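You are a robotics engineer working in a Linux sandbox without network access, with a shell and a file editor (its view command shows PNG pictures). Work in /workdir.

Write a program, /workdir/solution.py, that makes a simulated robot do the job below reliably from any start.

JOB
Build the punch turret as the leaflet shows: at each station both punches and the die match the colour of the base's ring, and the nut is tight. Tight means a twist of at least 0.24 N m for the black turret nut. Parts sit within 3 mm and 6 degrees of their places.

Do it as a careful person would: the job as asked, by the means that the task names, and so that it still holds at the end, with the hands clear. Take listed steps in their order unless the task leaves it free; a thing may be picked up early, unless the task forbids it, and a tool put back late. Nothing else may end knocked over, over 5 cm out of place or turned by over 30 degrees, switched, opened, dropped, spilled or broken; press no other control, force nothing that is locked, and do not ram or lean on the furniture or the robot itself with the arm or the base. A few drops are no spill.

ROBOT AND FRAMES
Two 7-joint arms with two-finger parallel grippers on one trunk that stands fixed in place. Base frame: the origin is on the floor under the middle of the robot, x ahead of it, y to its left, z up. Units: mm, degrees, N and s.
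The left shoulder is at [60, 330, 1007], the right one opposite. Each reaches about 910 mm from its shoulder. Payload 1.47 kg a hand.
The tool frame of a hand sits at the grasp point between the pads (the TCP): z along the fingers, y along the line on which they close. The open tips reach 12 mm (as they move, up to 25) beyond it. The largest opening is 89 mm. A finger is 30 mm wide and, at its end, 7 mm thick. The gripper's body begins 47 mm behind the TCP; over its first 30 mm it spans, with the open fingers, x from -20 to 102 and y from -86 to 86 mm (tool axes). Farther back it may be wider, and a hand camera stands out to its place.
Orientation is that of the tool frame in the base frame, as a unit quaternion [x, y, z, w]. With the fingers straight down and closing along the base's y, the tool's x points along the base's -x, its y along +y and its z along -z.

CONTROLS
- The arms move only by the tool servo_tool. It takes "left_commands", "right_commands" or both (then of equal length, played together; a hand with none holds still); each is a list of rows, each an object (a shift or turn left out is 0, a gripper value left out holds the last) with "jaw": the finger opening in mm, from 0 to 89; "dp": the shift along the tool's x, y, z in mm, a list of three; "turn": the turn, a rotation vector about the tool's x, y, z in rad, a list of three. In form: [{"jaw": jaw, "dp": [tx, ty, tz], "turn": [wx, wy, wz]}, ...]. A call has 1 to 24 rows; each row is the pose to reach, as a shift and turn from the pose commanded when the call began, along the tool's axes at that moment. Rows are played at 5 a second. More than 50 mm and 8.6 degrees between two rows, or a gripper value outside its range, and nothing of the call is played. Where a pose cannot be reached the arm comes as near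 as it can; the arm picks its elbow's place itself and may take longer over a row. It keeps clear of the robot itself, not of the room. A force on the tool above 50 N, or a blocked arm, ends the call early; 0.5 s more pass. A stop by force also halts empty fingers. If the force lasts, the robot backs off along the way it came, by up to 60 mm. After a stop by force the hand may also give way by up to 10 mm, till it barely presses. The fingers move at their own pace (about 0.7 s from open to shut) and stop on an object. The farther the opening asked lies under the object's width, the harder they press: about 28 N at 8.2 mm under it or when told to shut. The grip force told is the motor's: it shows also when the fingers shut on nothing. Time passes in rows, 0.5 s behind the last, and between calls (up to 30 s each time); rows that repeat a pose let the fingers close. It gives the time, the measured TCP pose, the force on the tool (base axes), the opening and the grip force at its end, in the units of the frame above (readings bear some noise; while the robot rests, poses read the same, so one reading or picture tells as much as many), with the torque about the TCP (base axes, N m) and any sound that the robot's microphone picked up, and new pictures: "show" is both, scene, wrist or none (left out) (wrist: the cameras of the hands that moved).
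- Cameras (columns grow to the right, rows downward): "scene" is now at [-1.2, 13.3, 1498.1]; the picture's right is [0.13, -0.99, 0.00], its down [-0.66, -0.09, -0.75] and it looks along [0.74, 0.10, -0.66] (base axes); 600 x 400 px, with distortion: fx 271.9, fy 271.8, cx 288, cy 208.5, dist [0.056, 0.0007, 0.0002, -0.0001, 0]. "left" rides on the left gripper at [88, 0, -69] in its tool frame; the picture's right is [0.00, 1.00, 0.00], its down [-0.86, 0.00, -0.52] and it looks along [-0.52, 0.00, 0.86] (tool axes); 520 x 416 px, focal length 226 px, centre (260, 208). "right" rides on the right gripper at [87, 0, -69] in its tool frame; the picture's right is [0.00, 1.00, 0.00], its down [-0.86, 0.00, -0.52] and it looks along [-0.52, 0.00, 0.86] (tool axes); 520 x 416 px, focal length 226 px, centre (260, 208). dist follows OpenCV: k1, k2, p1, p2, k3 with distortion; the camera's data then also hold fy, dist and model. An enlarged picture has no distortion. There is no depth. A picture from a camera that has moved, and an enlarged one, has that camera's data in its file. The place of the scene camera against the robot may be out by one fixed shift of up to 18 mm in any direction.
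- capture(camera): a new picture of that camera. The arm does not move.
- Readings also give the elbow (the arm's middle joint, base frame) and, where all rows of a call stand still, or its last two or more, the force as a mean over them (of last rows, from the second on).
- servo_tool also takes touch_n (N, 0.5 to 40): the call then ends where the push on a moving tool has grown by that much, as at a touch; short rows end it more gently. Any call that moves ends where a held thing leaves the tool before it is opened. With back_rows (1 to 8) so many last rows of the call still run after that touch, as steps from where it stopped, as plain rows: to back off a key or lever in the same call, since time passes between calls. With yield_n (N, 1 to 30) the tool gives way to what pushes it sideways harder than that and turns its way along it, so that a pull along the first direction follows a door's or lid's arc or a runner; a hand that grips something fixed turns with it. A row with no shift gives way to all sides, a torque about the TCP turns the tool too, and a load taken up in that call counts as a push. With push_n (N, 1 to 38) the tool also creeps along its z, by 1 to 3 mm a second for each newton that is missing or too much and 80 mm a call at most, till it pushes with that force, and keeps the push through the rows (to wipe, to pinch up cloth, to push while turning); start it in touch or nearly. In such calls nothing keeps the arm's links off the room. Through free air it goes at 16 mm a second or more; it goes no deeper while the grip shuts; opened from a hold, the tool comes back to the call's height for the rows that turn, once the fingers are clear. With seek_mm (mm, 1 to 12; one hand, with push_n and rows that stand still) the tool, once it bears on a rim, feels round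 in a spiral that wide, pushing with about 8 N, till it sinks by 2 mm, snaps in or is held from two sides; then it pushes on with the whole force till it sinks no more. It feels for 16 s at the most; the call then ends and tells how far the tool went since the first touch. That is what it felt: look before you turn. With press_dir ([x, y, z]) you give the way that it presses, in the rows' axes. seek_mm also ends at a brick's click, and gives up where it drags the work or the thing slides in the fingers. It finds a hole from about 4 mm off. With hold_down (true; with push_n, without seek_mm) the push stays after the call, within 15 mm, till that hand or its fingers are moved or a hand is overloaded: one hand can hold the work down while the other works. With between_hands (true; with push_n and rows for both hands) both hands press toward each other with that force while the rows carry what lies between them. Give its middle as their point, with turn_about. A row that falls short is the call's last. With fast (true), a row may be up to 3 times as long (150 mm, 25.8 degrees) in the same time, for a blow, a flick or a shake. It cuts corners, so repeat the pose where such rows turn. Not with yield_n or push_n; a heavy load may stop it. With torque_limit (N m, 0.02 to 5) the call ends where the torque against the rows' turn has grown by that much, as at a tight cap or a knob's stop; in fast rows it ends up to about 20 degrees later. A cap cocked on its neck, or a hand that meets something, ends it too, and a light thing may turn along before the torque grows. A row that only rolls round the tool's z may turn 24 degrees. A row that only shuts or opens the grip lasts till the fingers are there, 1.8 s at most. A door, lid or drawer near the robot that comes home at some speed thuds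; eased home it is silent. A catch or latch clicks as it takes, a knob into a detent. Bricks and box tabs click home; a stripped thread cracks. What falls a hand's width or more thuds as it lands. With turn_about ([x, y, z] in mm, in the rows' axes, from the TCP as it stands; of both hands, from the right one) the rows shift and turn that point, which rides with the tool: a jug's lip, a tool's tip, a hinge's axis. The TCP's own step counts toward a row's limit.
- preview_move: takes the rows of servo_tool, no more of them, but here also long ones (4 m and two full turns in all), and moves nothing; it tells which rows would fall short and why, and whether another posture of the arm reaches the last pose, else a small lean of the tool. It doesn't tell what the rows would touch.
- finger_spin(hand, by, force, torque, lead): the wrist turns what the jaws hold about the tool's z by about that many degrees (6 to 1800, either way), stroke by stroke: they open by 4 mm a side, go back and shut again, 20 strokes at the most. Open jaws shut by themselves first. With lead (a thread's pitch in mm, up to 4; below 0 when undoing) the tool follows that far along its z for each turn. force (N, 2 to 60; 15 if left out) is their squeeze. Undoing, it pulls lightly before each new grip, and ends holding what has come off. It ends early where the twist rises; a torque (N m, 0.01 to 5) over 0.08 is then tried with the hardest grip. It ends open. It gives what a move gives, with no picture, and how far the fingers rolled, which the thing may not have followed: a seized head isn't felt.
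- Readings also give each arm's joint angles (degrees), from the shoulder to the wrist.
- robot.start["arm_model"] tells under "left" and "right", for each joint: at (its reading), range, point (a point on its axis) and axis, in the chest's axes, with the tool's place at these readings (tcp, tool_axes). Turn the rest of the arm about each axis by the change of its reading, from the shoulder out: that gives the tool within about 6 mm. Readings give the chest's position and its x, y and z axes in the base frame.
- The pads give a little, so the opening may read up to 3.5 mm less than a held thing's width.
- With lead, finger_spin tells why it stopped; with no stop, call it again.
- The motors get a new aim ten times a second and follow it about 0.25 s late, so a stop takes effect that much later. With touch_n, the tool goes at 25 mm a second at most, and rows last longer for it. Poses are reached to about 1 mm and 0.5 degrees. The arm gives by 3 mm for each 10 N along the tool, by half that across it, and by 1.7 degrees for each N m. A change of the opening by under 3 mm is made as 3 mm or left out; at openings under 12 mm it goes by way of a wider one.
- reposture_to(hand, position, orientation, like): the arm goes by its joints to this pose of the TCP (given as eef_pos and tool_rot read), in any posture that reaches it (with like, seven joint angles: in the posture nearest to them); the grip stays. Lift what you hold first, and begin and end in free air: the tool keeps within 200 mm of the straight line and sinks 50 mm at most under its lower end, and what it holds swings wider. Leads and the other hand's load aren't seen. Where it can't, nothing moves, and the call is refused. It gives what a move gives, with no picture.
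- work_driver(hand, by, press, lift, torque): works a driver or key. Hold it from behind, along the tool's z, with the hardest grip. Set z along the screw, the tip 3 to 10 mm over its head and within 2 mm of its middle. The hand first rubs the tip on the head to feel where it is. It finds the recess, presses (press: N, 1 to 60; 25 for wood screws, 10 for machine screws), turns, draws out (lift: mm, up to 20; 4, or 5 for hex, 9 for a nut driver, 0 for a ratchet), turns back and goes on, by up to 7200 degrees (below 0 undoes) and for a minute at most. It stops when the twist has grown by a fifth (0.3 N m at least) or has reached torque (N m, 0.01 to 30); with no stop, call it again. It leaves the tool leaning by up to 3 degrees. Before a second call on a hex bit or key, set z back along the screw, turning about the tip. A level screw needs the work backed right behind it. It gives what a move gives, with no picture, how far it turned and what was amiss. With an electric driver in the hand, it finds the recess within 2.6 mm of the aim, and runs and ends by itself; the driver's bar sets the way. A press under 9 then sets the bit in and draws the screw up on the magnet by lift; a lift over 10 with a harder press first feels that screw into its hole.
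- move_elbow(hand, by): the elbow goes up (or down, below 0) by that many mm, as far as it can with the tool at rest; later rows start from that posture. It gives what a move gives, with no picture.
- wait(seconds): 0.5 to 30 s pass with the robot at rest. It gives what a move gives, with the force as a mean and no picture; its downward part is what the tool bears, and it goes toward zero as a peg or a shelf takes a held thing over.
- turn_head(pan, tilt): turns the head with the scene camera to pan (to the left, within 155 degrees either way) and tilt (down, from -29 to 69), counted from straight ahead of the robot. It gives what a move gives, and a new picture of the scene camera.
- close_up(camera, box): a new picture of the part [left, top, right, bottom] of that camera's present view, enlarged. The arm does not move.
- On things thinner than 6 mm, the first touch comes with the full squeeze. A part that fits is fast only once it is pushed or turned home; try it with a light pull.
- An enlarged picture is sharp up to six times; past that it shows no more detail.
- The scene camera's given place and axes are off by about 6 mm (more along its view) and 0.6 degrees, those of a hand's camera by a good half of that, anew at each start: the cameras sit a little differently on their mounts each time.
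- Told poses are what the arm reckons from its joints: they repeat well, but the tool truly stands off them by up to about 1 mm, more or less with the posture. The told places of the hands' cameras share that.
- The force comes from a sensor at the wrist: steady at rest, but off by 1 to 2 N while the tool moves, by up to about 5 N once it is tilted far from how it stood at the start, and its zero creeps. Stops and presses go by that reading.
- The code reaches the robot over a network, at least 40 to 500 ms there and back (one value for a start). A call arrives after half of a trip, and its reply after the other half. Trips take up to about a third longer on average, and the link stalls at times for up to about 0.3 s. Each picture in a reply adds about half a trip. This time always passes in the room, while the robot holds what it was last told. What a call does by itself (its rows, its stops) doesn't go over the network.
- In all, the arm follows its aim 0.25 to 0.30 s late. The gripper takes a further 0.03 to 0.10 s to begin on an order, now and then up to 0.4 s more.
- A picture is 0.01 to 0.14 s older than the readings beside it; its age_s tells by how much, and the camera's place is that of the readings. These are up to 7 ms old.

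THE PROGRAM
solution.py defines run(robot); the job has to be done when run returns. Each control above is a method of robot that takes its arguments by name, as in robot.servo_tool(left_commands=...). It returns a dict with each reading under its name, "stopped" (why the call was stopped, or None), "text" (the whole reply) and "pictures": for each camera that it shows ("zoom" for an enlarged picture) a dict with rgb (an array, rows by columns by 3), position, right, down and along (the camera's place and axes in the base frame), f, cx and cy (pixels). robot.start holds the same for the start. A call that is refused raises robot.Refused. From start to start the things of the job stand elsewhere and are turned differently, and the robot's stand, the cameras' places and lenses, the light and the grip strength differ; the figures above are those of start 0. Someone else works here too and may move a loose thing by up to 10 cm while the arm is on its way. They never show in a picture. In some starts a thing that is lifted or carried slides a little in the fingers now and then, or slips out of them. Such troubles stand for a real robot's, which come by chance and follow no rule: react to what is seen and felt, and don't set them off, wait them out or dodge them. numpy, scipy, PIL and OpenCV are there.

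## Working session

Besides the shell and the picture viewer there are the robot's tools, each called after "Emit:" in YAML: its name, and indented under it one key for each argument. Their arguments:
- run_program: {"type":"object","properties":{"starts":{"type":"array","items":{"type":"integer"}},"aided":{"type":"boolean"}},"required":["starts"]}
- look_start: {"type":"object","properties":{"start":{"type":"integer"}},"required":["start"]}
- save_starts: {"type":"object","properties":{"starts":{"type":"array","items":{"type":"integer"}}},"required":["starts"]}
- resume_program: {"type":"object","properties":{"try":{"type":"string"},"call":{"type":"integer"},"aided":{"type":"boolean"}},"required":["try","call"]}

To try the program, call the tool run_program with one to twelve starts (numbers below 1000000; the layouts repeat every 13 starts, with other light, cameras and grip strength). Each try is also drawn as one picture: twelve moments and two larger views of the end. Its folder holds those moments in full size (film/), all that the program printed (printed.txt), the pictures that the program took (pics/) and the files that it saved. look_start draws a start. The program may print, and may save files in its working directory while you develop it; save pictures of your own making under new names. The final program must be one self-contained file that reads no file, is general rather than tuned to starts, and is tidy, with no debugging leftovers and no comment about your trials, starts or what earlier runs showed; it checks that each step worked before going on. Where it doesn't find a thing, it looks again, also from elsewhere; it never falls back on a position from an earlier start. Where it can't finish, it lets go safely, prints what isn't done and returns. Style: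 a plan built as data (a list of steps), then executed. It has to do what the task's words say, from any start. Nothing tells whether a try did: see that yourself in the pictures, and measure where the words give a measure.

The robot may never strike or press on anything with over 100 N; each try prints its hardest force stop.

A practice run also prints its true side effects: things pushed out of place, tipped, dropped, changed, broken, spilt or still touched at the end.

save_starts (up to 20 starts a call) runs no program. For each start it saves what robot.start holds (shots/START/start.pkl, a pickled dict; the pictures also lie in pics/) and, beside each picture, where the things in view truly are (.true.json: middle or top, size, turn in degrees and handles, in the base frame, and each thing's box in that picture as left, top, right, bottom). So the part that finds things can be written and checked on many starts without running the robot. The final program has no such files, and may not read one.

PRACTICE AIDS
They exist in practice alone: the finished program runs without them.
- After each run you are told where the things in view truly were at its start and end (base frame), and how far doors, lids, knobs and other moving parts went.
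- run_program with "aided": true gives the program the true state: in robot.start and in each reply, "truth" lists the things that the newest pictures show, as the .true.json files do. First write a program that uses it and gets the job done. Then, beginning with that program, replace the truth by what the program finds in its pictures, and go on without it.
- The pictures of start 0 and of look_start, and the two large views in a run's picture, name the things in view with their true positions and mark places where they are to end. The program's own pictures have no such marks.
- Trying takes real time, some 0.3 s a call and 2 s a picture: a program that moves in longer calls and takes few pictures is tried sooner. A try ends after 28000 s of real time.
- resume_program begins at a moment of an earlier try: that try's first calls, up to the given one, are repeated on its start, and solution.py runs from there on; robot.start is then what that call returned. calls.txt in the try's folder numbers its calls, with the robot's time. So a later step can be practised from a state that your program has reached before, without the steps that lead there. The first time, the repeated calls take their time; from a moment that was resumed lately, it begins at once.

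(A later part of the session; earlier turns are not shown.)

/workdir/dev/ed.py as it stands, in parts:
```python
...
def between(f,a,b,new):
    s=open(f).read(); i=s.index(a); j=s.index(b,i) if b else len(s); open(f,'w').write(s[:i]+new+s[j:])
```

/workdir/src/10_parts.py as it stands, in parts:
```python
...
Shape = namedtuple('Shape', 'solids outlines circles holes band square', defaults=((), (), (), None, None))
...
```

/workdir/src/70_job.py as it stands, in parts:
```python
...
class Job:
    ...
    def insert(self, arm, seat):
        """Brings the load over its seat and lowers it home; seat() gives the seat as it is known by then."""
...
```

```bash
cd /workdir && cat src/70_job.py src/90_run.py
```

```text
NUT_PITCH, NUT_TORQUE = 1.5, 0.35


class Job:
    """The actions of the plan.  Each checks its result and raises a Setback where it must be repeated."""

    def __init__(self, robot):
        self.robot, self.bench = robot, Bench()
        self.arms = [Arm(robot, side) for side in ('left', 'right')]
        self.lookout, self.planner = Lookout(robot, self.bench, self.arms), Planner(self.bench, self.arms)
        self.colours = self.current = None

    def calibrate(self, side):
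        self.lookout.calibrate(next(arm for arm in self.arms if arm.side == side))

    def survey(self):
        self.lookout.survey()

    def read_rings(self):
        self.find_turret()
        self.colours = self.lookout.ring_colours()

    def withdraw(self):
        self.lookout.park()

    def find_turret(self):
        """Looks for the turret if it has been moved."""
        plate = self.bench.turret()[0]
        if plate.lost:
            before = plate.pose
            self.lookout.search(plate)
            plate.pose = Pose([*plate.pose.p[:2], before.p[2]]).spun(plate.pose.yaw)
            self.bench.carry_along([plate], before)

    def place_base(self):
        """Slides the base by its post to where both hands reach all stations."""
        base = self.bench.base
        self.find_turret()
        for _ in range(5):
            step, twist = (BASE_PLACE.p - base.pose.p) * [1, 1, 0], wrap(BASE_PLACE.yaw - base.pose.yaw, 90)
            if length(step) < 15 and abs(twist) < 5:
                base.pose = Pose(base.pose.p).spun(BASE_PLACE.yaw - twist)
                return
            for share in (1, 0.5):
                goal = base.pose.shifted(step * share).spun(twist * share)
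                pick = self.planner.transfer(base, self.planner.picks(base, base.pose), goal, 0, [0])
                if pick:
                    break
            else:
                raise Setback('no hand can get at the post')
            arm = self.grip(base, pick)
            height, unloaded = arm.aim.p[2], arm.force[2]
            for _ in range(6):
                missing = 11 - (unloaded - arm.force[2])
                if abs(missing) > 1.5:
                    arm.shift(UP * missing / 4)
            arm.move(Pose([*goal.p[:2], base.pose.p[2]]).spun(goal.yaw) * base.pose.inverse() * arm.aim, step=4)
            arm.shift(UP * (height - arm.aim.p[2]))
            self.release(arm)
            base.pose = Pose([*base.pose.p[:2], BENCH_HEIGHT]).spun(base.pose.yaw)
            self.lookout.sight(arm, base, 20, ON_LEVEL)
        raise Setback('the base does not stay in its place')

    def grip(self, part, pick):
        """Closes a hand on a part, looking at it on the way and again just before; gives the arm."""
        arm, planned = pick.arm, part.pose
        slack = STANDING if part.pose.lean < 5 else TUMBLED
        self.lookout.park(but=arm)
        arm.set_jaw(pick.jaw)
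        columns, rear = self.bench.columns(), rear_of(pick.tool) * (pick.tool.rot[2, 0] > 0)
        above = [pick.tool.shifted(UP * 55 + rear * back) for back in (35, 15, 0)]
        arm.travel(arm.first_usable(above, columns), columns, pick.posture)
        arm.rest()
        self.lookout.sight(arm, part, 20, slack)
        if length(part.pose.p - planned.p) > 8:
            raise Setback(f'the {part} has shifted')
        part.fumbles += 1
        arm.move((part.pose * pick.hold).shifted(UP * 25))
        if part.lies:
            arm.rest()
            self.lookout.sight(arm, part, 12, slack)
            arm.settle((part.pose * pick.hold).shifted(UP * 22), within=0.8)
        arm.move(arm.aim.shifted(UP * ((part.pose * pick.hold).p[2] - arm.pose.p[2])), touch_n=6)
        if not part.lies:
            self.lookout.sight(arm, part, 12, slack)
        if arm.settle(part.pose * pick.hold, within=0.8) > 3:
            raise Setback(f'something is in the way of the hand at the {part}')
        arm.set_jaw(0)
        if abs(arm.width - pick.width) > 4:
            part.lost = True
            raise Setback(f'the hand did not close on the {part}')
        grasp = arm.pose.inverse() * part.pose
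        centred = grasp.shifted([0, -grasp(UP * pick.hold(PAD_MIDDLE)[2])[1], 0])
        arm.load, arm.grasp, arm.load_width, arm.taken_from = part, centred, arm.width, part.pose
        part.fumbles = 0
        return arm

    def lift(self, arm):
        """Lifts the load straight out of whatever it is in or on, and checks that it has come along."""
        part = arm.load
        for _ in range(3):
            if not arm.shift(UP * (self.bench.lift_needed(part, part.pose) + 18), step=12):
                raise Setback(f'the {part} is stuck')
            arm.rest()
            self.lookout.sight_load(arm, arm.look([part], 15))
            if not self.bench.lift_needed(part, part.pose.shifted(UP * -10)):
                return

    def lower(self, arm, height):
        """Lowers the load until its foot is at a height or bears on something; gives how far it stays over it."""
        for _ in range(2):
            if arm.shift(UP * (height - arm.load.pose.p[2]), step=4, touch_n=6) or arm.load.pose.p[2] < height + 4.5:
                break
        return arm.load.pose.p[2] - height

    def release(self, arm):
        """Opens the hand and draws it back."""
        arm.load = None
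        arm.set_jaw(arm.width + 8)
        rear = rear_of(arm.pose) * (arm.pose.rot[2, 0] > 0)
        arm.shift(UP * 12 + rear * 12)
        arm.shift(UP * 35 + rear * 35)
        arm.rest()

    def set_aside(self, arm, rest=None):
        """Sets the load down on free bench, or else where it was taken from."""
        part, hold = arm.load, arm.grasp.inverse()
        for pose in chain([rest] if rest else [], self.planner.rests(part), [arm.taken_from]):
            place = self.planner.place(arm, part, hold, arm.width, pose, 6)
            if place:
                above = pose.spun(place.spin).shifted(UP * (self.bench.lift_needed(part, pose) + 30))
                arm.travel(above * hold, self.bench.columns(part), place.posture)
                self.lower(arm, pose.p[2] - 4)
                self.release(arm)
                part.lost = True
                return
        raise Setback(f'there is no room to set the {part} down')

    def shove(self, part):
        """Pushes a part that no hand can grip into the open."""
        shove = self.planner.shove(part)
        if not shove:
            part.lost, part.fumbles, part.misses = True, 0, part.misses + 1
            raise Setback(f'no hand can get at the {part}')
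        arm = shove.arm
        self.lookout.park(but=arm)
        arm.set_jaw(0)
        arm.travel(shove.tool.shifted(UP * 60), self.bench.columns(), shove.posture)
        arm.move(shove.tool.shifted(UP * 30))
        arm.settle(shove.tool.shifted(UP * 25), within=0.8)
        part.lost, part.fumbles = True, 0
        if not arm.shift(UP * -25, step=4, touch_n=5):
            arm.shift(UP * 2)
        start = arm.pose.p
        arm.shift(shove.stroke, step=4, touch_n=10)
        part.pose = part.pose.shifted(arm.pose.p - start)
        arm.shift(UP * 60 - unit(shove.stroke) * 5, step=12)

    def fetch(self, part, seat):
        """Picks a part up for its seat, first moving it to a better place or attitude if need be; gives the arm."""
        for _ in range(4):
            if part.lost:
                self.lookout.search(part)
            picks = list(self.planner.picks(part, part.pose, 0.5 + 2.5 * part.fumbles))
            pick = self.planner.transfer(part, picks, seat, HANDLING[part.kind].fall)
            pick, rest = (pick, None) if pick else self.planner.relay(part, picks, seat) or (None, None)
            if not pick:
                self.shove(part)
                continue
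            arm = self.grip(part, pick)
            self.lift(arm)
            if not rest:
                return arm
            self.set_aside(arm, rest)
        raise Setback(f'the {part} does not come to rest where it can be taken')

    def insert(self, arm, seat):
        """Brings the load over its seat and lowers it home; seat() gives the seat as it is known by then."""
        bench, part = self.bench, arm.load
        fall = HANDLING[part.kind].fall
        place = self.planner.place(arm, part, arm.grasp.inverse(), arm.width, seat(), fall)
        if not place:
            self.set_aside(arm)
            raise Setback(f'the {part} cannot be fitted as it was held')
        entry = bench.lift_needed(part, seat())

        def tool(height):
            return seat().spun(place.spin).shifted(UP * height) * arm.grasp.inverse()

        def take_aim():
            arm.rest()
            view = arm.look([bench.turret()[0], part], 12)
            return self.lookout.sight_load(arm, view), self.lookout.sight_turret(view)

        hover, columns = tool(entry + HOVER + 8), bench.columns(part)
        rear = rear_of(hover)
        if part.kind in PLATES:
            stages = [tool(up).shifted(rear * back) for up, back in product((15, 75), (175, 200))]
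        else:
            overreach = max(0, (bench.base.pose.p - seat().p) @ rear) * (rear + UP / 2)
            stages = [hover.shifted(overreach + rear * back + UP * up) for back, up in ((55, 10), (20, 20))]
        arm.travel(arm.first_usable([*stages, hover], columns), columns, place.posture)
        if not take_aim()[1]:
            bench.turret()[0].lost = True
            raise Setback('the turret is not where it was')
        if part.kind in PLATES:
            arm.travel(tool(entry + HOVER + 5), bench.columns(part), place.posture)
        else:
            arm.move(tool(part.pose.p[2] - seat().p[2]))
        for again in range(3):
            arm.move(tool(entry + HOVER))
            for _ in range(3):
                if not take_aim()[0]:
                    self.set_aside(arm)
                    raise Setback(f'the {part} cannot be made out in the hand')
                miss = length((tool(0)(arm.grasp.p) - part.pose.p)[:2])
                arm.settle(tool(entry + 5), arm.grasp.p)
                if miss < 1.5:
                    break
            drop = self.planner.shortfall(part, tool(0), arm.width) if fall else 0
            if drop > fall:
                self.set_aside(arm)
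                raise Setback(f'the {part} has slid too far in the hand')
            if self.seat_load(arm, seat().p[2], drop, entry, again):
                return
            self.lift(arm)
        raise Setback(f'the {part} does not go into its seat')

    def seat_load(self, arm, height, drop, entry, again):
        """Lowers the load to some drop over its seat, feeling for the hole if need be; tells whether it is in."""
        part, spare = arm.load, 0 if drop else 3
        enough = height + max(min(drop + 2.5, entry - 3), 4)
        self.lower(arm, height + drop - spare)
        if part.pose.p[2] > enough:
            arm.servo(3 * [{}], push_n=10, seek_mm=4, press_dir=list(-arm.pose.rot[2]))
            arm.aim = arm.pose
        arm.rest()
        seen = self.lookout.sight_load(arm, arm.look([part], 12))
        return (seen or again) and part.pose.p[2] < enough + 1 and part.pose.lean < 10

    def square_load(self, arm, yaw):
        """Turns a plate that is held on the post until its stations line up with those below."""
        part = arm.load
        for _ in range(3):
            twist = wrap(yaw - part.pose.yaw, 90)
            if abs(twist) < 0.4:
                return
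            height = part.pose.p[2]
            arm.shift(UP * 4)
            arm.move(part.pose.spun(twist) * part.pose.inverse() * arm.aim)
            self.lower(arm, height - 2)
            self.lookout.sight_load(arm, arm.look([part], 12))

    def shows_seated(self, view, part, seat):
        """Whether a view shows a part where it belongs; it tells the part's distance less well than its direction."""
        self.lookout.sight_turret(view)
        home = part.at(seat().spun(wrap(part.pose.yaw - seat().yaw, 90)))
        part.pose = home.pose
        if self.bench.match([part], view, 10, STANDING):
            miss, twist = part.middle - home.middle, wrap(part.pose.yaw - seat().yaw, 90)
            aside = length(np.cross(miss, unit(part.middle - view.camera.p)))
            square = part.pose.lean < 5 and (part.kind not in PLATES or abs(twist) < 1.2)
            if aside < 2 and length(miss) < 7 and miss[2] < 3.5 and square:
                part.pose = seat().spun(twist)
                return True
        part.lost = True
        return False

    def is_seated(self, arm, part, seat):
        """Checks a part from above, and an upper punch also from the side, since it may stand on its die."""
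        return (self.shows_seated(arm.look([part.at(seat()), self.bench.turret()[0]], 10), part, seat)
                and (part.kind != 'upper punch' or self.shows_seated(self.lookout.side_view(), part, seat)))

    def fit(self, kind, station=None):
        """Puts a part of some kind in its place, at a station in the colour of its ring."""
        colour = None if station is None else self.colours[station]
        spares = [part for part in self.bench.parts if (part.kind, part.colour) == (kind, colour) and not part.fitted]
        part = min(spares, key=lambda spare: (spare.misses, spare is not self.current, spare.lost, spare.pose.p[1]))
        self.current = part
        seat = partial(self.bench.seat, kind, station)
        self.find_turret()
        arm = next((arm for arm in self.arms if arm.load), None)
        if not arm and part.lost:
            self.lookout.search(part)
        if not arm and length(part.pose.p - seat().p) < 4:
            viewer = self.lookout.go_and_see(part.pose(UP * part.height))
            part.fitted = bool(viewer) and self.is_seated(viewer, part, seat)
        if not part.fitted:
            arm = arm or self.fetch(part, seat())
            self.insert(arm, seat)
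            if kind in PLATES:
                self.square_load(arm, seat().yaw)
            self.release(arm)
            part.fitted = self.is_seated(arm, part, seat)
        if not part.fitted:
            raise Setback(f'the {part} does not sit right')

    def tighten(self):
        """Spins the nut down onto the guide until it takes the torque, with the pads clear of the guide's hub."""
        bench, nut, guide = self.bench, self.bench.plate('nut'), self.bench.plate('guide')
        self.find_turret()

        def tool(arm):
            return Pose(guide.pose(UP * (guide.height + 32)), attitude(bearing(guide.pose.p - arm.kin.shoulder), 0))
        arm = min(self.arms, key=lambda arm: arm.posture(tool(arm), bench.columns())[1])
        self.lookout.park(but=arm)
        arm.set_jaw(55)
        aside = rear_of(tool(arm)) * 55 + UP * 25
        arm.travel(tool(arm).shifted(aside), bench.columns())
        arm.rest()
        if not self.lookout.sight_turret(arm.look([guide], 12)):
            guide.lost = True
            raise Setback('the turret is not where it was')
        arm.move(tool(arm).shifted(UP * 25))
        for _ in range(5):
            arm.move(tool(arm), touch_n=6)
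            arm.settle(tool(arm))
            arm.note(self.robot.finger_spin(hand=arm.side, by=900, force=20, torque=NUT_TORQUE))
            arm.aim = arm.pose
            if arm.stopped:
                break
        tight = 'torque' in arm.stopped
        arm.set_jaw(55)
        nut.pose = down = guide.pose * Pose(UP * guide.height)
        seen = bench.match([nut], arm.look([nut], 10), 0, ON_AXIS)
        arm.shift(UP * 25)
        if not (tight and seen and length(nut.pose.p - down.p) < 3):
            nut.pose = bench.seat('nut', None)
            raise Setback('the nut is not down tight')

    def recover(self):
        """Brings the hands into free air after a setback."""
        for arm in self.arms:
            if length(arm.pose.p - arm.home().p) < 15:
                continue
            arm.rest()
            if arm.load is self.bench.base:
                self.release(arm)
            elif arm.load:
                self.lift(arm)
            else:
                arm.set_jaw(min(arm.width + 8, 89))
                arm.shift(UP * 45, touch_n=10)

    def let_go(self):
        """Sets down whatever is held, and clears the hands."""
        for arm in self.arms:
            if arm.load:
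                self.set_aside(arm)
        self.withdraw()
Step = namedtuple('Step', 'title action arguments', defaults=[()])
STATION_NAMES = ('far left', 'near left', 'near right', 'far right')
ATTEMPTS = 8


def at_stations(kind, order):
    return [Step(f'fit the {kind} at the {STATION_NAMES[station]}', Job.fit, (kind, station)) for station in order]


PLAN = [
    Step('calibrate the right hand camera', Job.calibrate, ('right',)),
    Step('calibrate the left hand camera', Job.calibrate, ('left',)),
    Step('find the parts', Job.survey),
    Step('bring the base within reach', Job.place_base),
    Step('read the colours of the rings', Job.read_rings),
    *at_stations('lower punch', (3, 1, 2, 0)),
    Step('fit the die table', Job.fit, ('die table',)),
    *at_stations('die', (3, 1, 2, 0)),
    Step('fit the spacer', Job.fit, ('spacer',)),
    Step('fit the guide', Job.fit, ('guide',)),
    Step('put the nut on', Job.fit, ('nut',)),
    Step('tighten the nut', Job.tighten),
    *at_stations('upper punch', (0, 3, 1, 2)),
    Step('withdraw the hands', Job.withdraw),
]


def attempt(job, action, *arguments):
    """Carries an action out; tells whether it worked."""
    try:
        action(job, *arguments)
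        return True
    except (Setback, job.robot.Refused) as setback:
        print(f'Setback: {setback}')
        return False


def carry_out(job, step):
    for _ in range(ATTEMPTS):
        if attempt(job, step.action, *step.arguments):
            return True
        attempt(job, Job.recover)
    return False


def run(robot):
    job = Job(robot)
    for number, step in enumerate(PLAN):
        if not carry_out(job, step):
            attempt(job, Job.let_go)
            print('Not done:', '; '.join(step.title for step in PLAN[number:]))
            return
    print('The turret is built.')
```

```bash
cd /workdir && cat dev/ed.py && cat dev/sim.py && cat dev/mc.py && cat dev/spy.py && cat dev/_r.py
```

```text
def rep(f,a,b):
    s=open(f).read(); assert s.count(a)==1,(f,a,s.count(a)); open(f,'w').write(s.replace(a,b))
def between(f,a,b,new):
    s=open(f).read(); i=s.index(a); j=s.index(b,i) if b else len(s); open(f,'w').write(s[:i]+new+s[j:])
# kinematic dry run with perfect perception
import sys; sys.path.insert(0,'dev')
from vis import *
import time,types
class Refused(Exception): pass
class Fake:
    Refused=Refused
    def __init__(s,n):
        s.start=start(n); s.st={}; s.width=0; s.n=0; s.warn=[]; s.zs=[]
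        for side in('left','right'):
            k=Kinematics(s.start,side); q=np.radians(s.start[side+'_joint angles']); p,R,_,_=k.forward(q); s.st[side]=[k,q,Pose(p,R),88.8]
    def reply(s,stopped=None):
        r={'stopped':stopped,'text':''}; s.n+=1
        for side,(k,q,P,w) in s.st.items(): r.update({side+'_eef_pos':P.p,side+'_tool_rot':Rot.from_matrix(P.rot).as_quat(),side+'_joint angles':np.degrees(q),side+'_contact_force':[0,0,0],side+'_gripper_width':w})
        return r
    def wait(s,seconds): return s.reply()
    def finger_spin(s,**k): s.job.bench.plate('nut').pose.p[2]=1096; return s.reply('torque')
    def reposture_to(s,hand,position,like,orientation):
        s.st[hand][1]=np.radians(like); s.st[hand][2]=Pose(position,Rot.from_quat(orientation).as_matrix()); s.sw+=1; s.job.arms[hand=='right'].load and s.zs.append(int(position[2]-890)); return s.reply()
    def servo_tool(s,**k):
        side='left' if 'left_commands' in k else 'right'; S=s.st[side]; P0=S[2]
        for r in k[side+'_commands']:
            if 'jaw' in r: S[3]=r['jaw'] or s.width
            if 'dp' in r:
                S[2]=P0*Pose(r['dp'],turn(np.degrees(r['turn']))); q=S[1].copy()
                for it in range(30):
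                    p,Rm,pts,ax=S[0].forward(q); e=np.r_[(S[2].p-p)/200,np.radians(turn_of(S[2].rot@Rm.T))]; J=np.vstack([np.cross(ax,p-pts).T/200,ax.T]); q=np.clip(q+J.T@np.linalg.solve(J@J.T+1e-3*np.eye(6),e),S[0].low,S[0].high)
                    if length(e)<1e-3: break
                if length(e)>.005: s.warn.append('unreachable')
                if length(q-S[1])>.7: s.warn.append(f'jump {length(q-S[1]):.1f}')
                S[1]=q
        return s.reply()
def setup(n):
    R=Fake(n); R.sw=0; job=Job(R); R.job=job; B=job.bench; L=job.lookout
    T={}
    for f in glob.glob(f'shots/{n}/pics/*.true.json'):
        for t in json.load(open(f))['things']: T[tuple(t['centre'])]=t
    T=conv(T.values()); tb=[q for q in T if q.kind=='die table'][0]
    for k,d in(('guide',[170,0,0]),('spacer',[305,-40,0])):
        if not any(q.kind==k for q in T): T.append(Part(k,None,Pose(tb.pose(d),tb.pose.rot)))
    sp=[q for q in T if q.kind=='spacer'][0]; T.append(Part('nut',None,Pose(sp.pose([0,80,0]))))
    for p in B.parts:
        q=[q for q in T if (q.kind,q.colour)==(p.kind,p.colour)]
        if not q: print('missing',p); return None,None
        T.remove(q[0]); p.pose=Pose([*q[0].pose.p[:2],890+HANDLING[p.kind].stock],q[0].pose.rot)
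    S=R.start; B.lay_out_fixtures(View(S['pictures']['scene'],ORIGIN)); job.colours=['red','green','red','green']
    for a in job.arms: a.look=lambda *b,a=a,**k:types.SimpleNamespace(camera=a.pose*a.lens); a.note(R.reply()); a.aim=a.pose
    B.match=lambda *a,**k:True
    L.side_view=lambda:(L.park(),types.SimpleNamespace(camera=Pose([0,0,1500])))[1]
    def search(p): p.lost=False; p.pose=R.rest or p.pose
    L.search=search; R.rest=None; sa=job.set_aside
    def set_aside(arm,rest=None): sa(arm,rest); R.rest=rest; R.info.append('relay')
    job.set_aside=set_aside; g=job.grip
    def grip(part,pick): R.width=pick.width; R.info.append(f'{pick.arm.side[0]} t{(part.pose*pick.hold).inverse().lean-180:.0f} h{bearing((part.pose*pick.hold).axis):.0f} c{pick.cost:.1f}'); return g(part,pick)
    job.grip=grip; sl=job.seat_load
    def seat_load(arm,h,drop,entry,again): R.info.append(f'h{bearing(arm.pose.axis):.0f} d{drop:.0f}'); return sl(arm,h,drop,entry,again)
    job.seat_load=seat_load
    def lower(arm,h): arm.shift(UP*(h+(3 if not HANDLING[arm.load.kind].fall else 0)-arm.load.pose.p[2])); return 0
    job.lower=lower
    return R,job
def dry(R,job,steps,show=True):
    for st in steps:
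        if st.action in(Job.calibrate,Job.survey,Job.read_rings): continue
        R.info=[]; R.warn=[]; R.zs=[]; R.sw=0; t=time.time(); ok=attempt(job,st.action,*st.arguments)
        if show or not ok or R.warn or 'relay' in R.info or len(R.zs)>1 and max(R.zs[:-1])>R.zs[-1]+45 and 'table' not in st.title and 'guide' not in st.title: print(f'{st.title[-28:]:28}','' if ok else 'FAIL',R.info,set(R.warn) or '',R.sw,R.zs,f'{time.time()-t:.0f}s')
        if not ok: return False
    return True
if __name__=='__main__':
    for n in map(int,sys.argv[2:]):
        R,job=setup(n)
        if R: job.withdraw(); print('start',n,job.bench.base.pose.p,job.bench.base.pose.yaw); dry(R,job,PLAN,sys.argv[1]=='v')
# planning coverage for dropped parts
import sys; sys.path.insert(0,'dev')
from sim import *
import io,contextlib,collections
def build_to(job,kind):
    B=job.bench
    for st in PLAN:
        if st.action is not Job.fit: continue
        k=st.arguments[0]; s=st.arguments[1] if len(st.arguments)>1 else None
        if k==kind and (s is None or rng.random()<.35 or st is [x for x in PLAN if x.arguments[:1]==(k,)][-1]): return st
        c=None if s is None else job.colours[s]
        p=min([p for p in B.parts if (p.kind,p.colour)==(k,c) and not p.fitted],key=lambda p:p.pose.p[1]); p.pose=B.seat(k,s); p.fitted=True
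def settle(B,p):
    pts=p.pose(p.hull()); top=B.level(p.middle,p)[2]; p.pose=p.pose.shifted(UP*(top-pts[:,2].min()))
def drop(B,p,seat):
    a,b=p.pose.p,seat.p
    while True:
        t=rng.random()**1.5; c=a+(b-a)*t+rng.normal(0,40,3); c[2]=0
        if c[0]<425: continue
        lean=90+{'lower punch':2.4,'upper punch':-2.2}.get(p.kind,0)
        if p.kind=='die' and rng.random()<.15: lean=180
        R=turn(UP*rng.uniform(0,360))@turn([0,lean,0]); p.pose=Pose(c-R[:,2]*p.height/2,R); settle(B,p)
        def room():
            pts=p.pose(p.hull()); return gaps(pts,higher_than(B.columns(p),pts[:,2].min()+1)).min()
        if room()<0: continue
        if rng.random()<.6 and lean<170:
            side=unit(np.cross(UP,p.pose.axis))*rng.choice([-1,1]); ax=rng.random()<.7
            for i in range(int(rng.uniform(0,150))):
                old=p.pose; p.pose=old.shifted(side); settle(B,p)
                if room()<0 or p.pose.p[2]>old.p[2]+.5:
                    p.pose=old; ok=False
                    for d in(2,-2):
                        if not ax: break
                        q=Pose(p.middle+side*.5,turn(UP*d))*Pose(-p.middle)*old; p.pose=q
                        if room()>=0 and B.level(p.middle,p)[2]<=q(p.hull())[:,2].min()+.5: ok=True; break
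                        p.pose=old
                    if not ok: break
        if p.middle[0]>425: return
def trial(seed,kinds):
    global rng; rng=np.random.default_rng(seed); n=seed%13; R,job=setup(n); B=job.bench
    if not R: return
    job.withdraw(); B.base.pose=BASE_PLACE; kind=kinds[rng.integers(len(kinds))]; st=build_to(job,kind); s=st.arguments[1] if len(st.arguments)>1 else None; c=None if s is None else job.colours[s]
    p=min([p for p in B.parts if (p.kind,p.colour)==(kind,c) and not p.fitted],key=lambda p:p.pose.p[1]); job.current=p
    drop(B,p,B.seat(kind,s)); d=f'{seed} {kind} st{s} at{(p.middle-UP*890).round()} dir{bearing(p.pose.axis):.0f} lean{p.pose.lean:.0f}'
    def search(q):
        q.lost=False
        if R.rest: q.pose=R.rest; R.rest=None
        settle(B,q)
    job.lookout.search=search; sh=job.shove
    def shove(q): a=q.pose.p; R.width=0; sh(q); R.info.append(f'shove{(q.pose.p-a).round()[:2]}')
    job.shove=shove
    return R,job,p,st,d
if __name__=='__main__':
    kinds=sys.argv[3].split(',') if len(sys.argv)>3 else ['lower punch']*4+['die']*3+['upper punch']*4+['spacer','nut']; C=collections.Counter()
    for seed in range(int(sys.argv[1]),int(sys.argv[2])):
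        R,job,p,st,d=trial(seed,kinds); R.info=[]; R.warn=[]; t=time.time(); out=io.StringIO()
        with contextlib.redirect_stdout(out): ok=attempt(job,st.action,*st.arguments)
        tag='FAIL' if not ok else 'shove' if any('shove' in i for i in R.info) else 'relay' if 'relay' in R.info else 'direct'; C[tag]+=1
        if tag!='direct' or R.warn: print(d,tag,R.info,set(R.warn) or '',out.getvalue().strip(),f'{time.time()-t:.0f}s',flush=True)
    print(C)
# development wrapper: logs, overlays, state for resuming
import pickle,time,traceback,base64,zlib
STATE=None
STOP=99
NAMES={'turret base':'base','silver die table':'die table','blue punch guide':'guide','brass turret spacer':'spacer'}
LOGF=[]; MOVES=[]; IMS=[]; FAILS=[]; SPY=None
def say(*a): LOGF.append(' '.join(str(x) for x in a))
def true_parts(T):
    for t in T or []:
        n=t['name']; k,c=(NAMES[n],None) if n in NAMES else ('nut',None) if 'nut' in n else (n.split(' ',1)[-1],n.split()[0])
        yield k,c,t
def err(part):
    C=[t for k,c,t in true_parts(SPY.truth) if (k,c)==(part.kind,part.colour)]
    if not C: return ''
    t=min(C,key=lambda t:length(t['centre']-part.middle))
    return f"err{(part.middle-t['centre']).round(1)} tilt{t['tilt']}"+(f" dyaw{wrap(part.pose.yaw-t['yaw'],90):.1f}" if part.kind in PLATES else '')
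class Spy:
    def __init__(s,r): s.r=r; s.start=r.start; s.Refused=r.Refused; s.n=0; s.t=0; s.q={}; s.truth=None
    def __getattr__(s,n):
        def f(**k):
            s.n+=1
            try: r=getattr(s.r,n)(**k)
            except s.Refused as e: s.n-=1; say('   refused',n,str(e)[:80],np.round(s.q.get(k.get('hand'),0)),np.round(k.get('like',0))); raise
            if n=='reposture_to':
                q=np.array(r[k['hand']+'_joint angles']); q0=s.q.get(k['hand'],q)
                MOVES.append(f"#{s.n} {k['hand']} dt{r['time']-s.t:.1f} way{abs(q-q0).max():.0f} off{abs(q-k['like']).max():.0f} {np.round(q0)} -> {np.round(k['like'])} got {np.round(q)} at {np.round(k['position'])} {r['stopped']} | "+' '.join(l for l in r['text'].split('head pan')[-1].split('\n')[1:] if not l.startswith('truth'))[:200])
                if abs(q-k['like']).max()>12: say('   OFF',MOVES[-1])
            for h in('left','right'):
                if h+'_joint angles' in r: s.q[h]=np.array(r[h+'_joint angles'])
            s.t=r.get('time',s.t)
            if 'truth' in r and n in('capture','close_up'): s.truth=r['truth']
            side=k.get('hand') or ('left' if 'left_commands' in k else 'right'); extra=r['text'].split('head pan')[-1].split('\n')[1:] if n in('finger_spin','servo_tool') else []
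            extra=[l for l in extra if l.strip() and not l.startswith(('truth','picture','pics'))]
            if r.get('stopped') or n=='finger_spin' or 'seek_mm' in k or 'sound' in r['text']: say(f'   #{s.n} {n}',np.round(r[side+'_eef_pos'],1),'F',r[side+'_contact_force'],'w',r[side+'_gripper_width'],(r['stopped'] or '')[:70],' | '.join(extra)[:260] if n=='finger_spin' or 'seek_mm' in k or 'sound' in r['text'] else '')
            return r
        return f
_vi=View.__init__
def vi(s,picture,mount,reduce=1.0,tool=None,jaw=0): _vi(s,picture,mount,reduce,tool,jaw); s.raw=(picture,reduce,tool,jaw); s.no=SPY.n if SPY else 0
View.__init__=vi
def overlay(v,parts,others,text):
    W,H=390,312; rgb=v.raw[0]['rgb']; s=W/v.size[0]; im=np.zeros((H,W,3),np.uint8); r=cv2.resize(rgb[...,::-1],(W,int(W*rgb.shape[0]/rgb.shape[1])),interpolation=cv2.INTER_AREA)[:H]; im[:len(r)]=r
    P,pl,w,f=v.measure(parts,others,.9)
    if len(P):
        miss=(pl*(P-v.camera.p)).sum(1); g=max(.3,.5*v.pixel_size(parts[0].middle))
        for u,ok in zip((v.project(P)+.5)*s-.5,(f>.5)&(abs(miss)<1.5*g)): cv2.circle(im,(int(u[0]*8),int(u[1]*8)),7,(0,255,255) if ok else (255,60,0),-1,cv2.LINE_AA,3)
    cv2.putText(im,text,(4,14),0,.45,(0,0,0),3); cv2.putText(im,text,(4,14),0,.45,(255,255,255),1); IMS.append(cv2.imencode('.jpg',im)[1])
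def small(pic): return dict(pic,rgb=cv2.imencode('.jpg',pic['rgb'],[1,95,cv2.IMWRITE_JPEG_SAMPLING_FACTOR,cv2.IMWRITE_JPEG_SAMPLING_FACTOR_444])[1])
def plain(parts): return [(p.kind,p.colour,p.pose and p.pose.p,p.pose and p.pose.rot,p.fitted,p.lost) for p in parts]
def keep(tag,views,bench,parts,extra=None): FAILS.append(dict(tag=tag,no=len(IMS)-1,views=[(small(v.raw[0]),v.raw[1],v.raw[2] and (v.raw[2].p,v.raw[2].rot),v.raw[3],(v.mount.p,v.mount.rot)) for v in views],parts=plain(bench.parts),fixtures=plain(bench.fixtures),idx=[bench.parts.index(p) if p in bench.parts else None for p in parts],own=plain(parts),truth=SPY.truth,extra=extra))
_align=align; LAST=[]
def align(parts,views,others,slack,window): sc=_align(parts,views,others,slack,window); LAST.append((sc,parts,others)); del LAST[:-40]; return sc
_match=Bench.match
def match(s,parts,view,*a,**k):
    p0=parts[0].pose; own=plain(parts); LAST.clear(); ok=_match(s,parts,view,*a,**k); i=max(range(len(LAST)),key=lambda i:LAST[i][0].evidence+(0 if i else 12)); sc,cp,oth=LAST[i]; c=cp[0]
    say(f'  [{len(IMS)}] #{view.no} {c} {sc.share:.2f}/{sc.evidence:.0f}'+(f' alt{i}(vs{LAST[0][0].evidence:.0f})' if i else ''),'' if ok else 'NO','d',(c.pose.p-p0.p).round(1),f'lean{c.pose.lean:.1f}',f'yaw{c.pose.yaw:.1f}' if c.kind in PLATES else '',err(c)); overlay(view,cp,oth,f'{len(IMS)} {c} {sc.share:.2f}')
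    if len(FAILS)<700: keep('match',[view],s,parts,(own,[x for x in a[:2]],ok,tuple(sc),plain(cp)))
    return ok
Bench.match=match
_hunt=Bench.hunt
def hunt(s,part,views,spots,poses,reach,holder=None):
    F=_hunt(s,part,views,spots,poses,reach,holder)
    if not holder:
        say(f'  [{len(IMS)}] hunt #{SPY.n} {part}',[(round(float(a.share),2),int(a.evidence),np.int32(part.at(b).middle.round()).tolist(),round(b.lean)) for a,b in F[:2]],[(np.int32(t['centre']).tolist(),t['tilt']) for k,c,t in true_parts(SPY.truth) if (k,c)==(part.kind,part.colour)])
        g=part.at(F[0][1] if F else part.pose); overlay(most_central(views,g.middle),[g],s.things(part),f'{len(IMS)} hunt {part}')
        if len(FAILS)<700: keep('hunt',views,s,[part],(spots,reach))
    elif not F or F[0][0].share<.6: say('  weak stock',part,F and F[0][0])
    return F
Bench.hunt=hunt
def wrapm(cls,name,after):
    f=getattr(cls,name)
    def g(s,*a,**k): r=f(s,*a,**k); after(s,r,*a,**k); return r
    setattr(cls,name,g)
wrapm(Lookout,'calibrate',lambda s,r,arm:say('  mount',arm.mount.p.round(1),turn_of(arm.mount.rot).round(2),err(s.bench.base)))
wrapm(Job,'grip',lambda s,r,part,pick:say(f'  grip {r.side} w{r.width} h{bearing(r.pose.axis):.0f} c{pick.cost:.1f}',np.degrees(r.joints).round().astype(int)))
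wrapm(Job,'seat_load',lambda s,r,arm,h,drop,entry,again:say(f'  seated {r} over {arm.load.pose.p[2]-h:.1f} drop {drop:.1f} h{bearing(arm.pose.axis):.0f}'))
wrapm(Lookout,'confirm',lambda s,r,part,g:say('  confirm',r,*((part.middle.round(),f'lean{part.pose.lean:.0f} dir{bearing(part.pose.axis):.0f}',err(part)) if r else ())))
wrapm(Planner,'shove',lambda s,r,part:say('  shove',r and (r.arm.side,round(r.cost,1),r.tool.p.round(),r.tool.axis.round(2),r.stroke.round())))
wrapm(Planner,'relay',lambda s,r,part,picks,seat:say('  relay',len(picks),r and (r[1].p.round(),r[1].axis.round(2))))
wrapm(Lookout,'survey',lambda s,r:say('  fixtures',[(f.kind,f.pose.p[:2].round().tolist(),round(float(f.pose.yaw),1)) for f in s.bench.fixtures if 'block' not in f.kind]))
wrapm(Job,'lift',lambda s,r,arm:None)
DROPS=(); GO_ON=False; PENDING=[None]; RNG=np.random.default_rng(0); SEED=0
_swing=Arm.swing
def swing(s,q,splits=5):
    if s.load and PENDING[0] is not None and s.load.kind!='base':
        d=length(s.kin.forward(q)[0]-s.pose.p)
        if d<PENDING[0]+20: PENDING[0]=max(0,PENDING[0]-d)
        else:
            f=PENDING[0]/d; PENDING[0]=None; goal=s.kin.forward(q)[0]
            if f*d>15: _swing(s,s.joints+(q-s.joints)*f)
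            u=s.aim.rot.T@(goal-s.pose.p); u=unit(u)*min(45,length(u)); say('  INJECT at',s.load.pose.p.round(),(s.aim.rot@u).round()); s.aim=s.aim*Pose(u)
            s.servo([{'dp':list(u*.1),'jaw':s.width+6},{'dp':list(u*.5)},{'dp':list(u*.9)},{'dp':list(u)}]); s.set_jaw(0); s.set_jaw(0)
    _swing(s,q,splits)
Arm.swing=swing
def attempt(job,action,*arguments):
    try: action(job,*arguments); return True
    except (Setback,job.robot.Refused) as e: say(f'SETBACK #{SPY.n} t{SPY.t:.0f}',e); print('Setback',e); return False
def dump(job): return dict(parts=plain(job.bench.parts),fix=plain(job.bench.fixtures),colours=job.colours,mounts=[(m.p,m.rot) for m in [a.mount for a in job.arms]+[job.lookout.mount]],n=SPY.n)
def restore(job,d):
    for p,(k,c,P,R,f,l) in zip(job.bench.parts,d['parts']): p.pose=None if P is None else Pose(P,R); p.fitted,p.lost=f,l
    job.bench.fixtures=[Fixture(k,Pose(P,R)) for k,c,P,R,f,l in d['fix']]; job.bench.leaflet=(job.bench.fixtures or [None])[-1]; job.colours=d['colours']; pass
    job.arms[0].mount,job.arms[1].mount,job.lookout.mount=[Pose(*m) for m in d['mounts']]
ATTEMPTS=5
def hook(job,number): pass
def run(robot):
    global SPY,RNG,DROPS
    RNG=np.random.default_rng(SEED+int(abs(robot.start['left_eef_pos'][0])*10))
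    if isinstance(DROPS,int): DROPS=sorted(RNG.choice([5,6,7,8,9,10,11,12,13,14,15,16,18,19,20,21],DROPS,replace=False).tolist()); print('drops',DROPS)
    np.set_printoptions(suppress=True,linewidth=200); SPY=robot=Spy(robot); first=0; states={}; t0=time.time()
    if STATE:
        first,d=pickle.loads(zlib.decompress(base64.b64decode(STATE))); SPY.n=d['n']; robot.start['pictures']={s:robot.capture(camera=s)['pictures'][s] for s in('left','right')}
        if 'left_eef_pos' not in robot.start: robot.start.update({k:v for k,v in robot.wait(seconds=.5).items() if k!='pictures'})
    job=Job(robot)
    if STATE: restore(job,d)
    try:
        for number,step in list(enumerate(PLAN))[first:STOP]:
            states[number]=dump(job); say(f'== {number} {step.title} #{SPY.n} t{SPY.t:.0f} real{time.time()-t0:.0f}'); hook(job,number)
            PENDING[0]=RNG.random()**1.3*330 if number in DROPS else None; open('log.txt','w').write('\n'.join(LOGF)+'\n')
            if not carry_out(job,step):
                print('NOT DONE',step.title); attempt(job,Job.let_go)
                if not (GO_ON and len(step.arguments)>1): break
                job.current.fitted=job.current.lost=True
        else: print('built')
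    except Exception as e: say(traceback.format_exc()); print('CRASH',repr(e))
    finally:
        states['end']=states[min(STOP,len(PLAN))]=dump(job); open('log.txt','w').write('\n'.join(LOGF)+'\n'); open('moves.txt','w').write('\n'.join(MOVES)+'\n'); pickle.dump(IMS,open('ims.pkl','wb')); pickle.dump(FAILS,open('fails.pkl','wb')); pickle.dump(states,open('states.pkl','wb'))
STOP=99
DROPS=2; GO_ON=True; SEED=2
```

```bash
cd /workdir && cp -r src dev/src_031 && python3 - <<'E'
import sys; sys.path.insert(0,'dev')
from ed import *
between('src/10_parts.py',"        'lower punch': Shape(","        'die table': Shape(","""        'lower punch': Shape([(12.5, 0, 9), (9.5, 18, 72), (tip, 76, 89), (8.3, 9, 18), (5, 72, 76), (2, 89, 90)],
                             3 * ['any'], [(tip - 0.75, 90, '-dark'), (11.8, 0, '+any')], band=(9.57, 33.9, 53.8)),
""")
E
sh dev/mk.sh; awk 'length>120' src/*.py; (time python3 dev/sim.py q 0 1 2 3 4 5 6) > /tmp/s1.txt 2>&1 & cd /workdir; (time python3 dev/sim.py q 7 8 9 10 11 12) > /tmp/s2.txt 2>&1; wait; cat /tmp/s1.txt /tmp/s2.txt
```

```text
start 0 [602. 111. 890.] 0.0
lower punch at the far right  ['r t-60 h-8 c8.9', 'h112 d0']  8 [156, 138, 197, 119] 1s
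start 1 [584.  91. 890.] -13.000000000000002
lower punch at the far right  ['r t-60 h22 c11.6', 'h72 d0']  9 [216, 197, 177, 158, 139, 119] 1s
start 2 [585. 110. 890.] 3.0000000000000004
lower punch at the far right  ['r t-60 h12 c11.3', 'h102 d0']  9 [175, 216, 184, 152, 119] 1s
start 3 [645.  85. 890.] 17.0
lower punch at the far right  ['r t-60 h-5 c8.7', 'h112 d0']  8 [156, 143, 197, 129] 1s
start 4 [611.  87. 890.] 18.0
ower punch at the near right  ['r t-60 h50 c2.8', 'h42 d0']  13 [121, 180, 121, 120, 119] 1s
start 5 [663.  91. 890.] -9.0
lower punch at the far right  ['r t-60 h12 c12.2', 'h87 d0']  6 [216, 168, 119] 2s
start 6 [584. 109. 890.] -23.000000000000004
lower punch at the far right  ['r t-25 h62 c16.2', 'h67 d0']  10 [235, 187, 138] 1s
ower punch at the near right  ['r t-60 h52 c2.8', 'h42 d0']  12 [216, 184, 152, 119] 1s

real	2m47.336s
user	2m45.475s
sys	0m0.220s
start 7 [619. 105. 890.] 5.0
lower punch at the far right  ['r t-60 h-3 c11.0', 'h112 d0']  14 [216, 184, 152, 118, 119] 1s
start 8 [626.  99. 890.] 9.0
lower punch at the far right  ['r t-60 h-19 c10.8', 'h117 d0']  11 [216, 192, 168, 144, 119] 1s
start 9 [652.  86. 890.] -6.000000000000001
fit the guide                 ['l t-45 h-27 c6.0', 'h-33 d0'] {'jump 0.8'} 10 [236, 236, 236, 236, 236, 282, 282] 1s
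start 10 [616. 100. 890.] 3.0000000000000004
lower punch at the far right  ['r t-25 h78 c15.9', 'h67 d0']  5 [346, 138] 2s
ower punch at the near right  ['r t-60 h48 c3.0', 'h42 d0']  14 [119, 187, 119, 119, 119, 119] 1s
start 11 [593.  94. 890.] -29.000000000000004
lower punch at the far right  ['r t-60 h0 c11.4', 'h102 d0']  12 [216, 184, 152, 119] 1s
ower punch at the near right  ['r t-60 h50 c2.8', 'h42 d0']  13 [121, 186, 121, 120, 119] 1s
start 12 [669. 103. 890.] 10.999999999999998
lower punch at the far right  ['r t-60 h25 c11.6', 'h72 d0']  10 [216, 197, 177, 158, 139, 119] 1s
ower punch at the near right  ['r t-60 h45 c3.0', 'h42 d0']  14 [121, 185, 121, 120, 119, 119] 1s

real	2m26.745s
user	2m24.044s
sys	0m0.156s
```

```bash
cd /workdir && sed -i "s/if p.kind=='die' and rng.random()<.15: lean=180/if p.kind in('die','nut') and rng.random()<FLIP: lean=180/; s/^import io,contextlib,collections/import io,contextlib,collections,os\nFLIP=float(os.environ.get('FLIP',.15))/" dev/mc.py && (FLIP=1 timeout 500 python3 dev/mc.py 0 10 nut > /tmp/m1.txt 2>&1 & FLIP=1 timeout 500 python3 dev/mc.py 0 10 die > /tmp/m2.txt 2>&1; wait); cat /tmp/m1.txt /tmp/m2.txt
```

```text
0 nut stNone at[707. 251.  18.] dir-31 lean180 relay ['l t-68 h-31 c17.0', 'relay', 'l t-22 h-20 c5.9', 'h-23 d0']   6s
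1 nut stNone at[780. 297.  18.] dir152 lean180 relay ['l t-68 h-18 c17.1', 'relay', 'l t-22 h-20 c5.9', 'h-23 d0']   6s
2 nut stNone at[763. 309.  18.] dir-98 lean180 relay ['l t-68 h12 c16.9', 'relay', 'l t-22 h-20 c5.9', 'h-23 d0']   6s
3 nut stNone at[747. 369.  18.] dir156 lean180 relay ['l t-68 h-24 c17.0', 'relay', 'l t-22 h-20 c5.9', 'h-23 d0']   6s
4 nut stNone at[801. 292.  18.] dir48 lean180 relay ['l t-68 h-22 c17.2', 'relay', 'l t-22 h-20 c5.9', 'h-23 d0']   6s
5 nut stNone at[759. 330.  18.] dir84 lean180 relay ['l t-68 h14 c16.9', 'relay', 'l t-22 h-20 c5.9', 'h-23 d0']   5s
6 nut stNone at[795. 184.   8.] dir119 lean180 relay ['l t-68 h-11 c22.9', 'relay', 'l t-22 h-20 c5.9', 'h-23 d0']   5s
7 nut stNone at[733. 241.   8.] dir-46 lean180 shove ['shove[ 37. -38.]', 'l t-68 h-6 c26.1', 'relay', 'l t-22 h-20 c5.9', 'h-23 d0']   11s
8 nut stNone at[748. 234.  18.] dir141 lean180 relay ['l t-68 h-19 c17.0', 'relay', 'l t-22 h-20 c5.9', 'h-23 d0']   5s
9 nut stNone at[629.  83. 200.] dir-30 lean180 relay ['r t-68 h100 c19.3', 'relay', 'l t-22 h-20 c5.9', 'h-23 d0']   9s
Counter({'relay': 9, 'shove': 1})
0 die st1 at[ 526. -100.   19.] dir-97 lean180 relay ['r t-68 h13 c13.1', 'relay', 'l t-22 h-20 c9.4', 'h-28 d10']   10s
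1 die st2 at[575.  59. 117.] dir-162 lean180 relay ['r t-68 h58 c16.2', 'relay', 'r t-22 h-20 c9.0', 'h42 d10']   12s
2 die st3 at[ 528. -159.   19.] dir156 lean180 relay ['r t-68 h-54 c21.0', 'relay', 'r t-22 h-20 c11.1', 'h102 d10']   8s
3 die st3 at[ 530. -142.   19.] dir172 lean180 relay ['r t-68 h2 c20.6', 'relay', 'r t-22 h-20 c11.1', 'h102 d10']   8s
4 die st0 at[554.  37. 117.] dir-15 lean180 relay ['r t-68 h95 c14.4', 'relay', 'l t-22 h-20 c10.6', 'h-108 d10']   8s
5 die st0 at[ 497. -229.   19.] dir-0 lean180 relay ['r t-68 h40 c13.1', 'relay', 'l t-22 h-20 c10.6', 'h-108 d10']   8s
6 die st1 at[489.  20.  11.] dir44 lean180 relay ['r t-68 h34 c14.5', 'relay', 'l t-22 h-20 c9.4', 'h-28 d10']   10s
7 die st0 at[ 489. -123.   19.] dir168 lean180 relay ['r t-68 h-2 c13.0', 'relay', 'l t-22 h-20 c10.6', 'h-108 d10']   9s
8 die st3 at[551.  48. 117.] dir158 lean180 relay ['r t-68 h48 c13.0', 'relay', 'r t-22 h-20 c11.1', 'h102 d10']   9s
9 die st1 at[546.  57. 117.] dir-29 lean180 relay ['r t-68 h51 c13.1', 'relay', 'l t-22 h-20 c9.4', 'h-28 d10']   14s
Counter({'relay': 10})
```

```bash
cd /workdir && ls runs | tail -20; grep -n "confirm True\|SETBACK\|shove" runs/030_start34/log.txt | head -30; cat dev/c13.py
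```

```text
028_start10
028_start11
028_start8
028_start9
029_start14
029_start15
029_start18
029_start19
029_start20
029_start22
029_start24
029_start25
030_start26
030_start27
030_start28
030_start29
030_start30
030_start34
030_start36
030_start38
109:SETBACK #312 t400 the green die slipped out of the right hand
113:  confirm True [ 755. -122.  905.] lean90 dir-122 err[-0.9  0.6 -0.2] tilt90
115:  shove ('right', np.float64(3.2), array([ 764., -176.,  925.]), array([ 0.02,  0.64, -0.77]), array([ 1., 31.,  0.]))
119:  confirm True [ 766. -117.  905.] lean89 dir65 err[ 1.3  0.3 -0.1] tilt90
121:  shove ('right', np.float64(-5.0), array([799., -83., 925.]), array([ 0.27,  0.58, -0.77]), array([-15., -31.,   0.]))
125:  confirm True [ 757. -119.  910.] lean90 dir-119 err[-2.7  0.6  5.7] tilt90
127:  shove None
128:SETBACK #376 t539 no hand can get at the green die
132:  confirm True [ 761. -119.  905.] lean90 dir-119 err[1.  0.9 0.9] tilt90
134:  shove None
135:SETBACK #390 t576 no hand can get at the green die
139:  confirm True [ 761. -119.  905.] lean90 dir-119 err[0.9 0.8 0.9] tilt90
141:  shove None
142:SETBACK #404 t613 no hand can get at the green die
146:  confirm True [ 761. -119.  905.] lean90 dir-119 err[0.7 0.8 0.9] tilt90
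148:  shove None
149:SETBACK #418 t648 no hand can get at the green die
182:SETBACK #515 t782 the red die slipped out of the left hand
186:  confirm True [ 478. -111.  905.] lean21 dir158 err[1.2 0.1 0.3] tilt22
"""replay of confirm events"""
from b2 import *
import re,types,time
def events(r):
    E=None; last=[]
    for l in open(f'runs/{r}/log.txt'):
        m=re.match(r'  \[(\d+)\] hunt',l)
        if m: last.append(int(m[1]))
        if l.startswith('  confirm'):
            if 'True' in l:
                E=E or {e['no']:e for e in load(r) if e['tag']=='hunt'}; H=[E[n] for n in last if n in E and E[n]['extra'][1]==35]
                if len(H)>=2: yield H,l.strip()
            last=[]
def replay(H):
    e=H[0]; B=Bench(); B.parts=[part_of(p) for p in e['parts']]; B.base=B.parts[0]; B.fixtures=[part_of(p) for p in e['fixtures']]; B.leaflet=(B.fixtures or [None])[-1]
    part=B.parts[e['idx'][0]]; V=[view_of(h['views'][0]) for h in H]; L=Lookout(None,B,[]); arm=types.SimpleNamespace(look=lambda *a:V.pop(0)); L.go_and_see=lambda *a:V and arm
    ok=L.confirm(part,part.at(Pose(e['extra'][0][0]-UP*part.height/2))); T=[t for k in [H[-1]['truth']] for t in conv(k or []) if (t.kind,t.colour)==(part.kind,part.colour)]
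    t=min(T,key=lambda t:length(t.middle-part.middle)) if T else None
    return ok,part,t
if __name__=='__main__':
  for r in sys.argv[2:]:
    for H,l in events(r):
        if not re.search(sys.argv[1],H[0]['own'][0][0]): continue
        ok,p,t=replay(H); old=re.search(r'lean\d+',l)[0]+' '+(re.search(r'err\[.*\]',l) or [''])[0]
        print(r[:3],r[9:],H[0]['no'],p.kind[:7],ok,f'lean{p.pose.lean:.0f}',(f"err{(p.middle-t.t['centre']).round(1)} t{t.t['tilt']}" if t else p.middle.round()),'| old',re.sub(' +',' ',old),flush=True)
```

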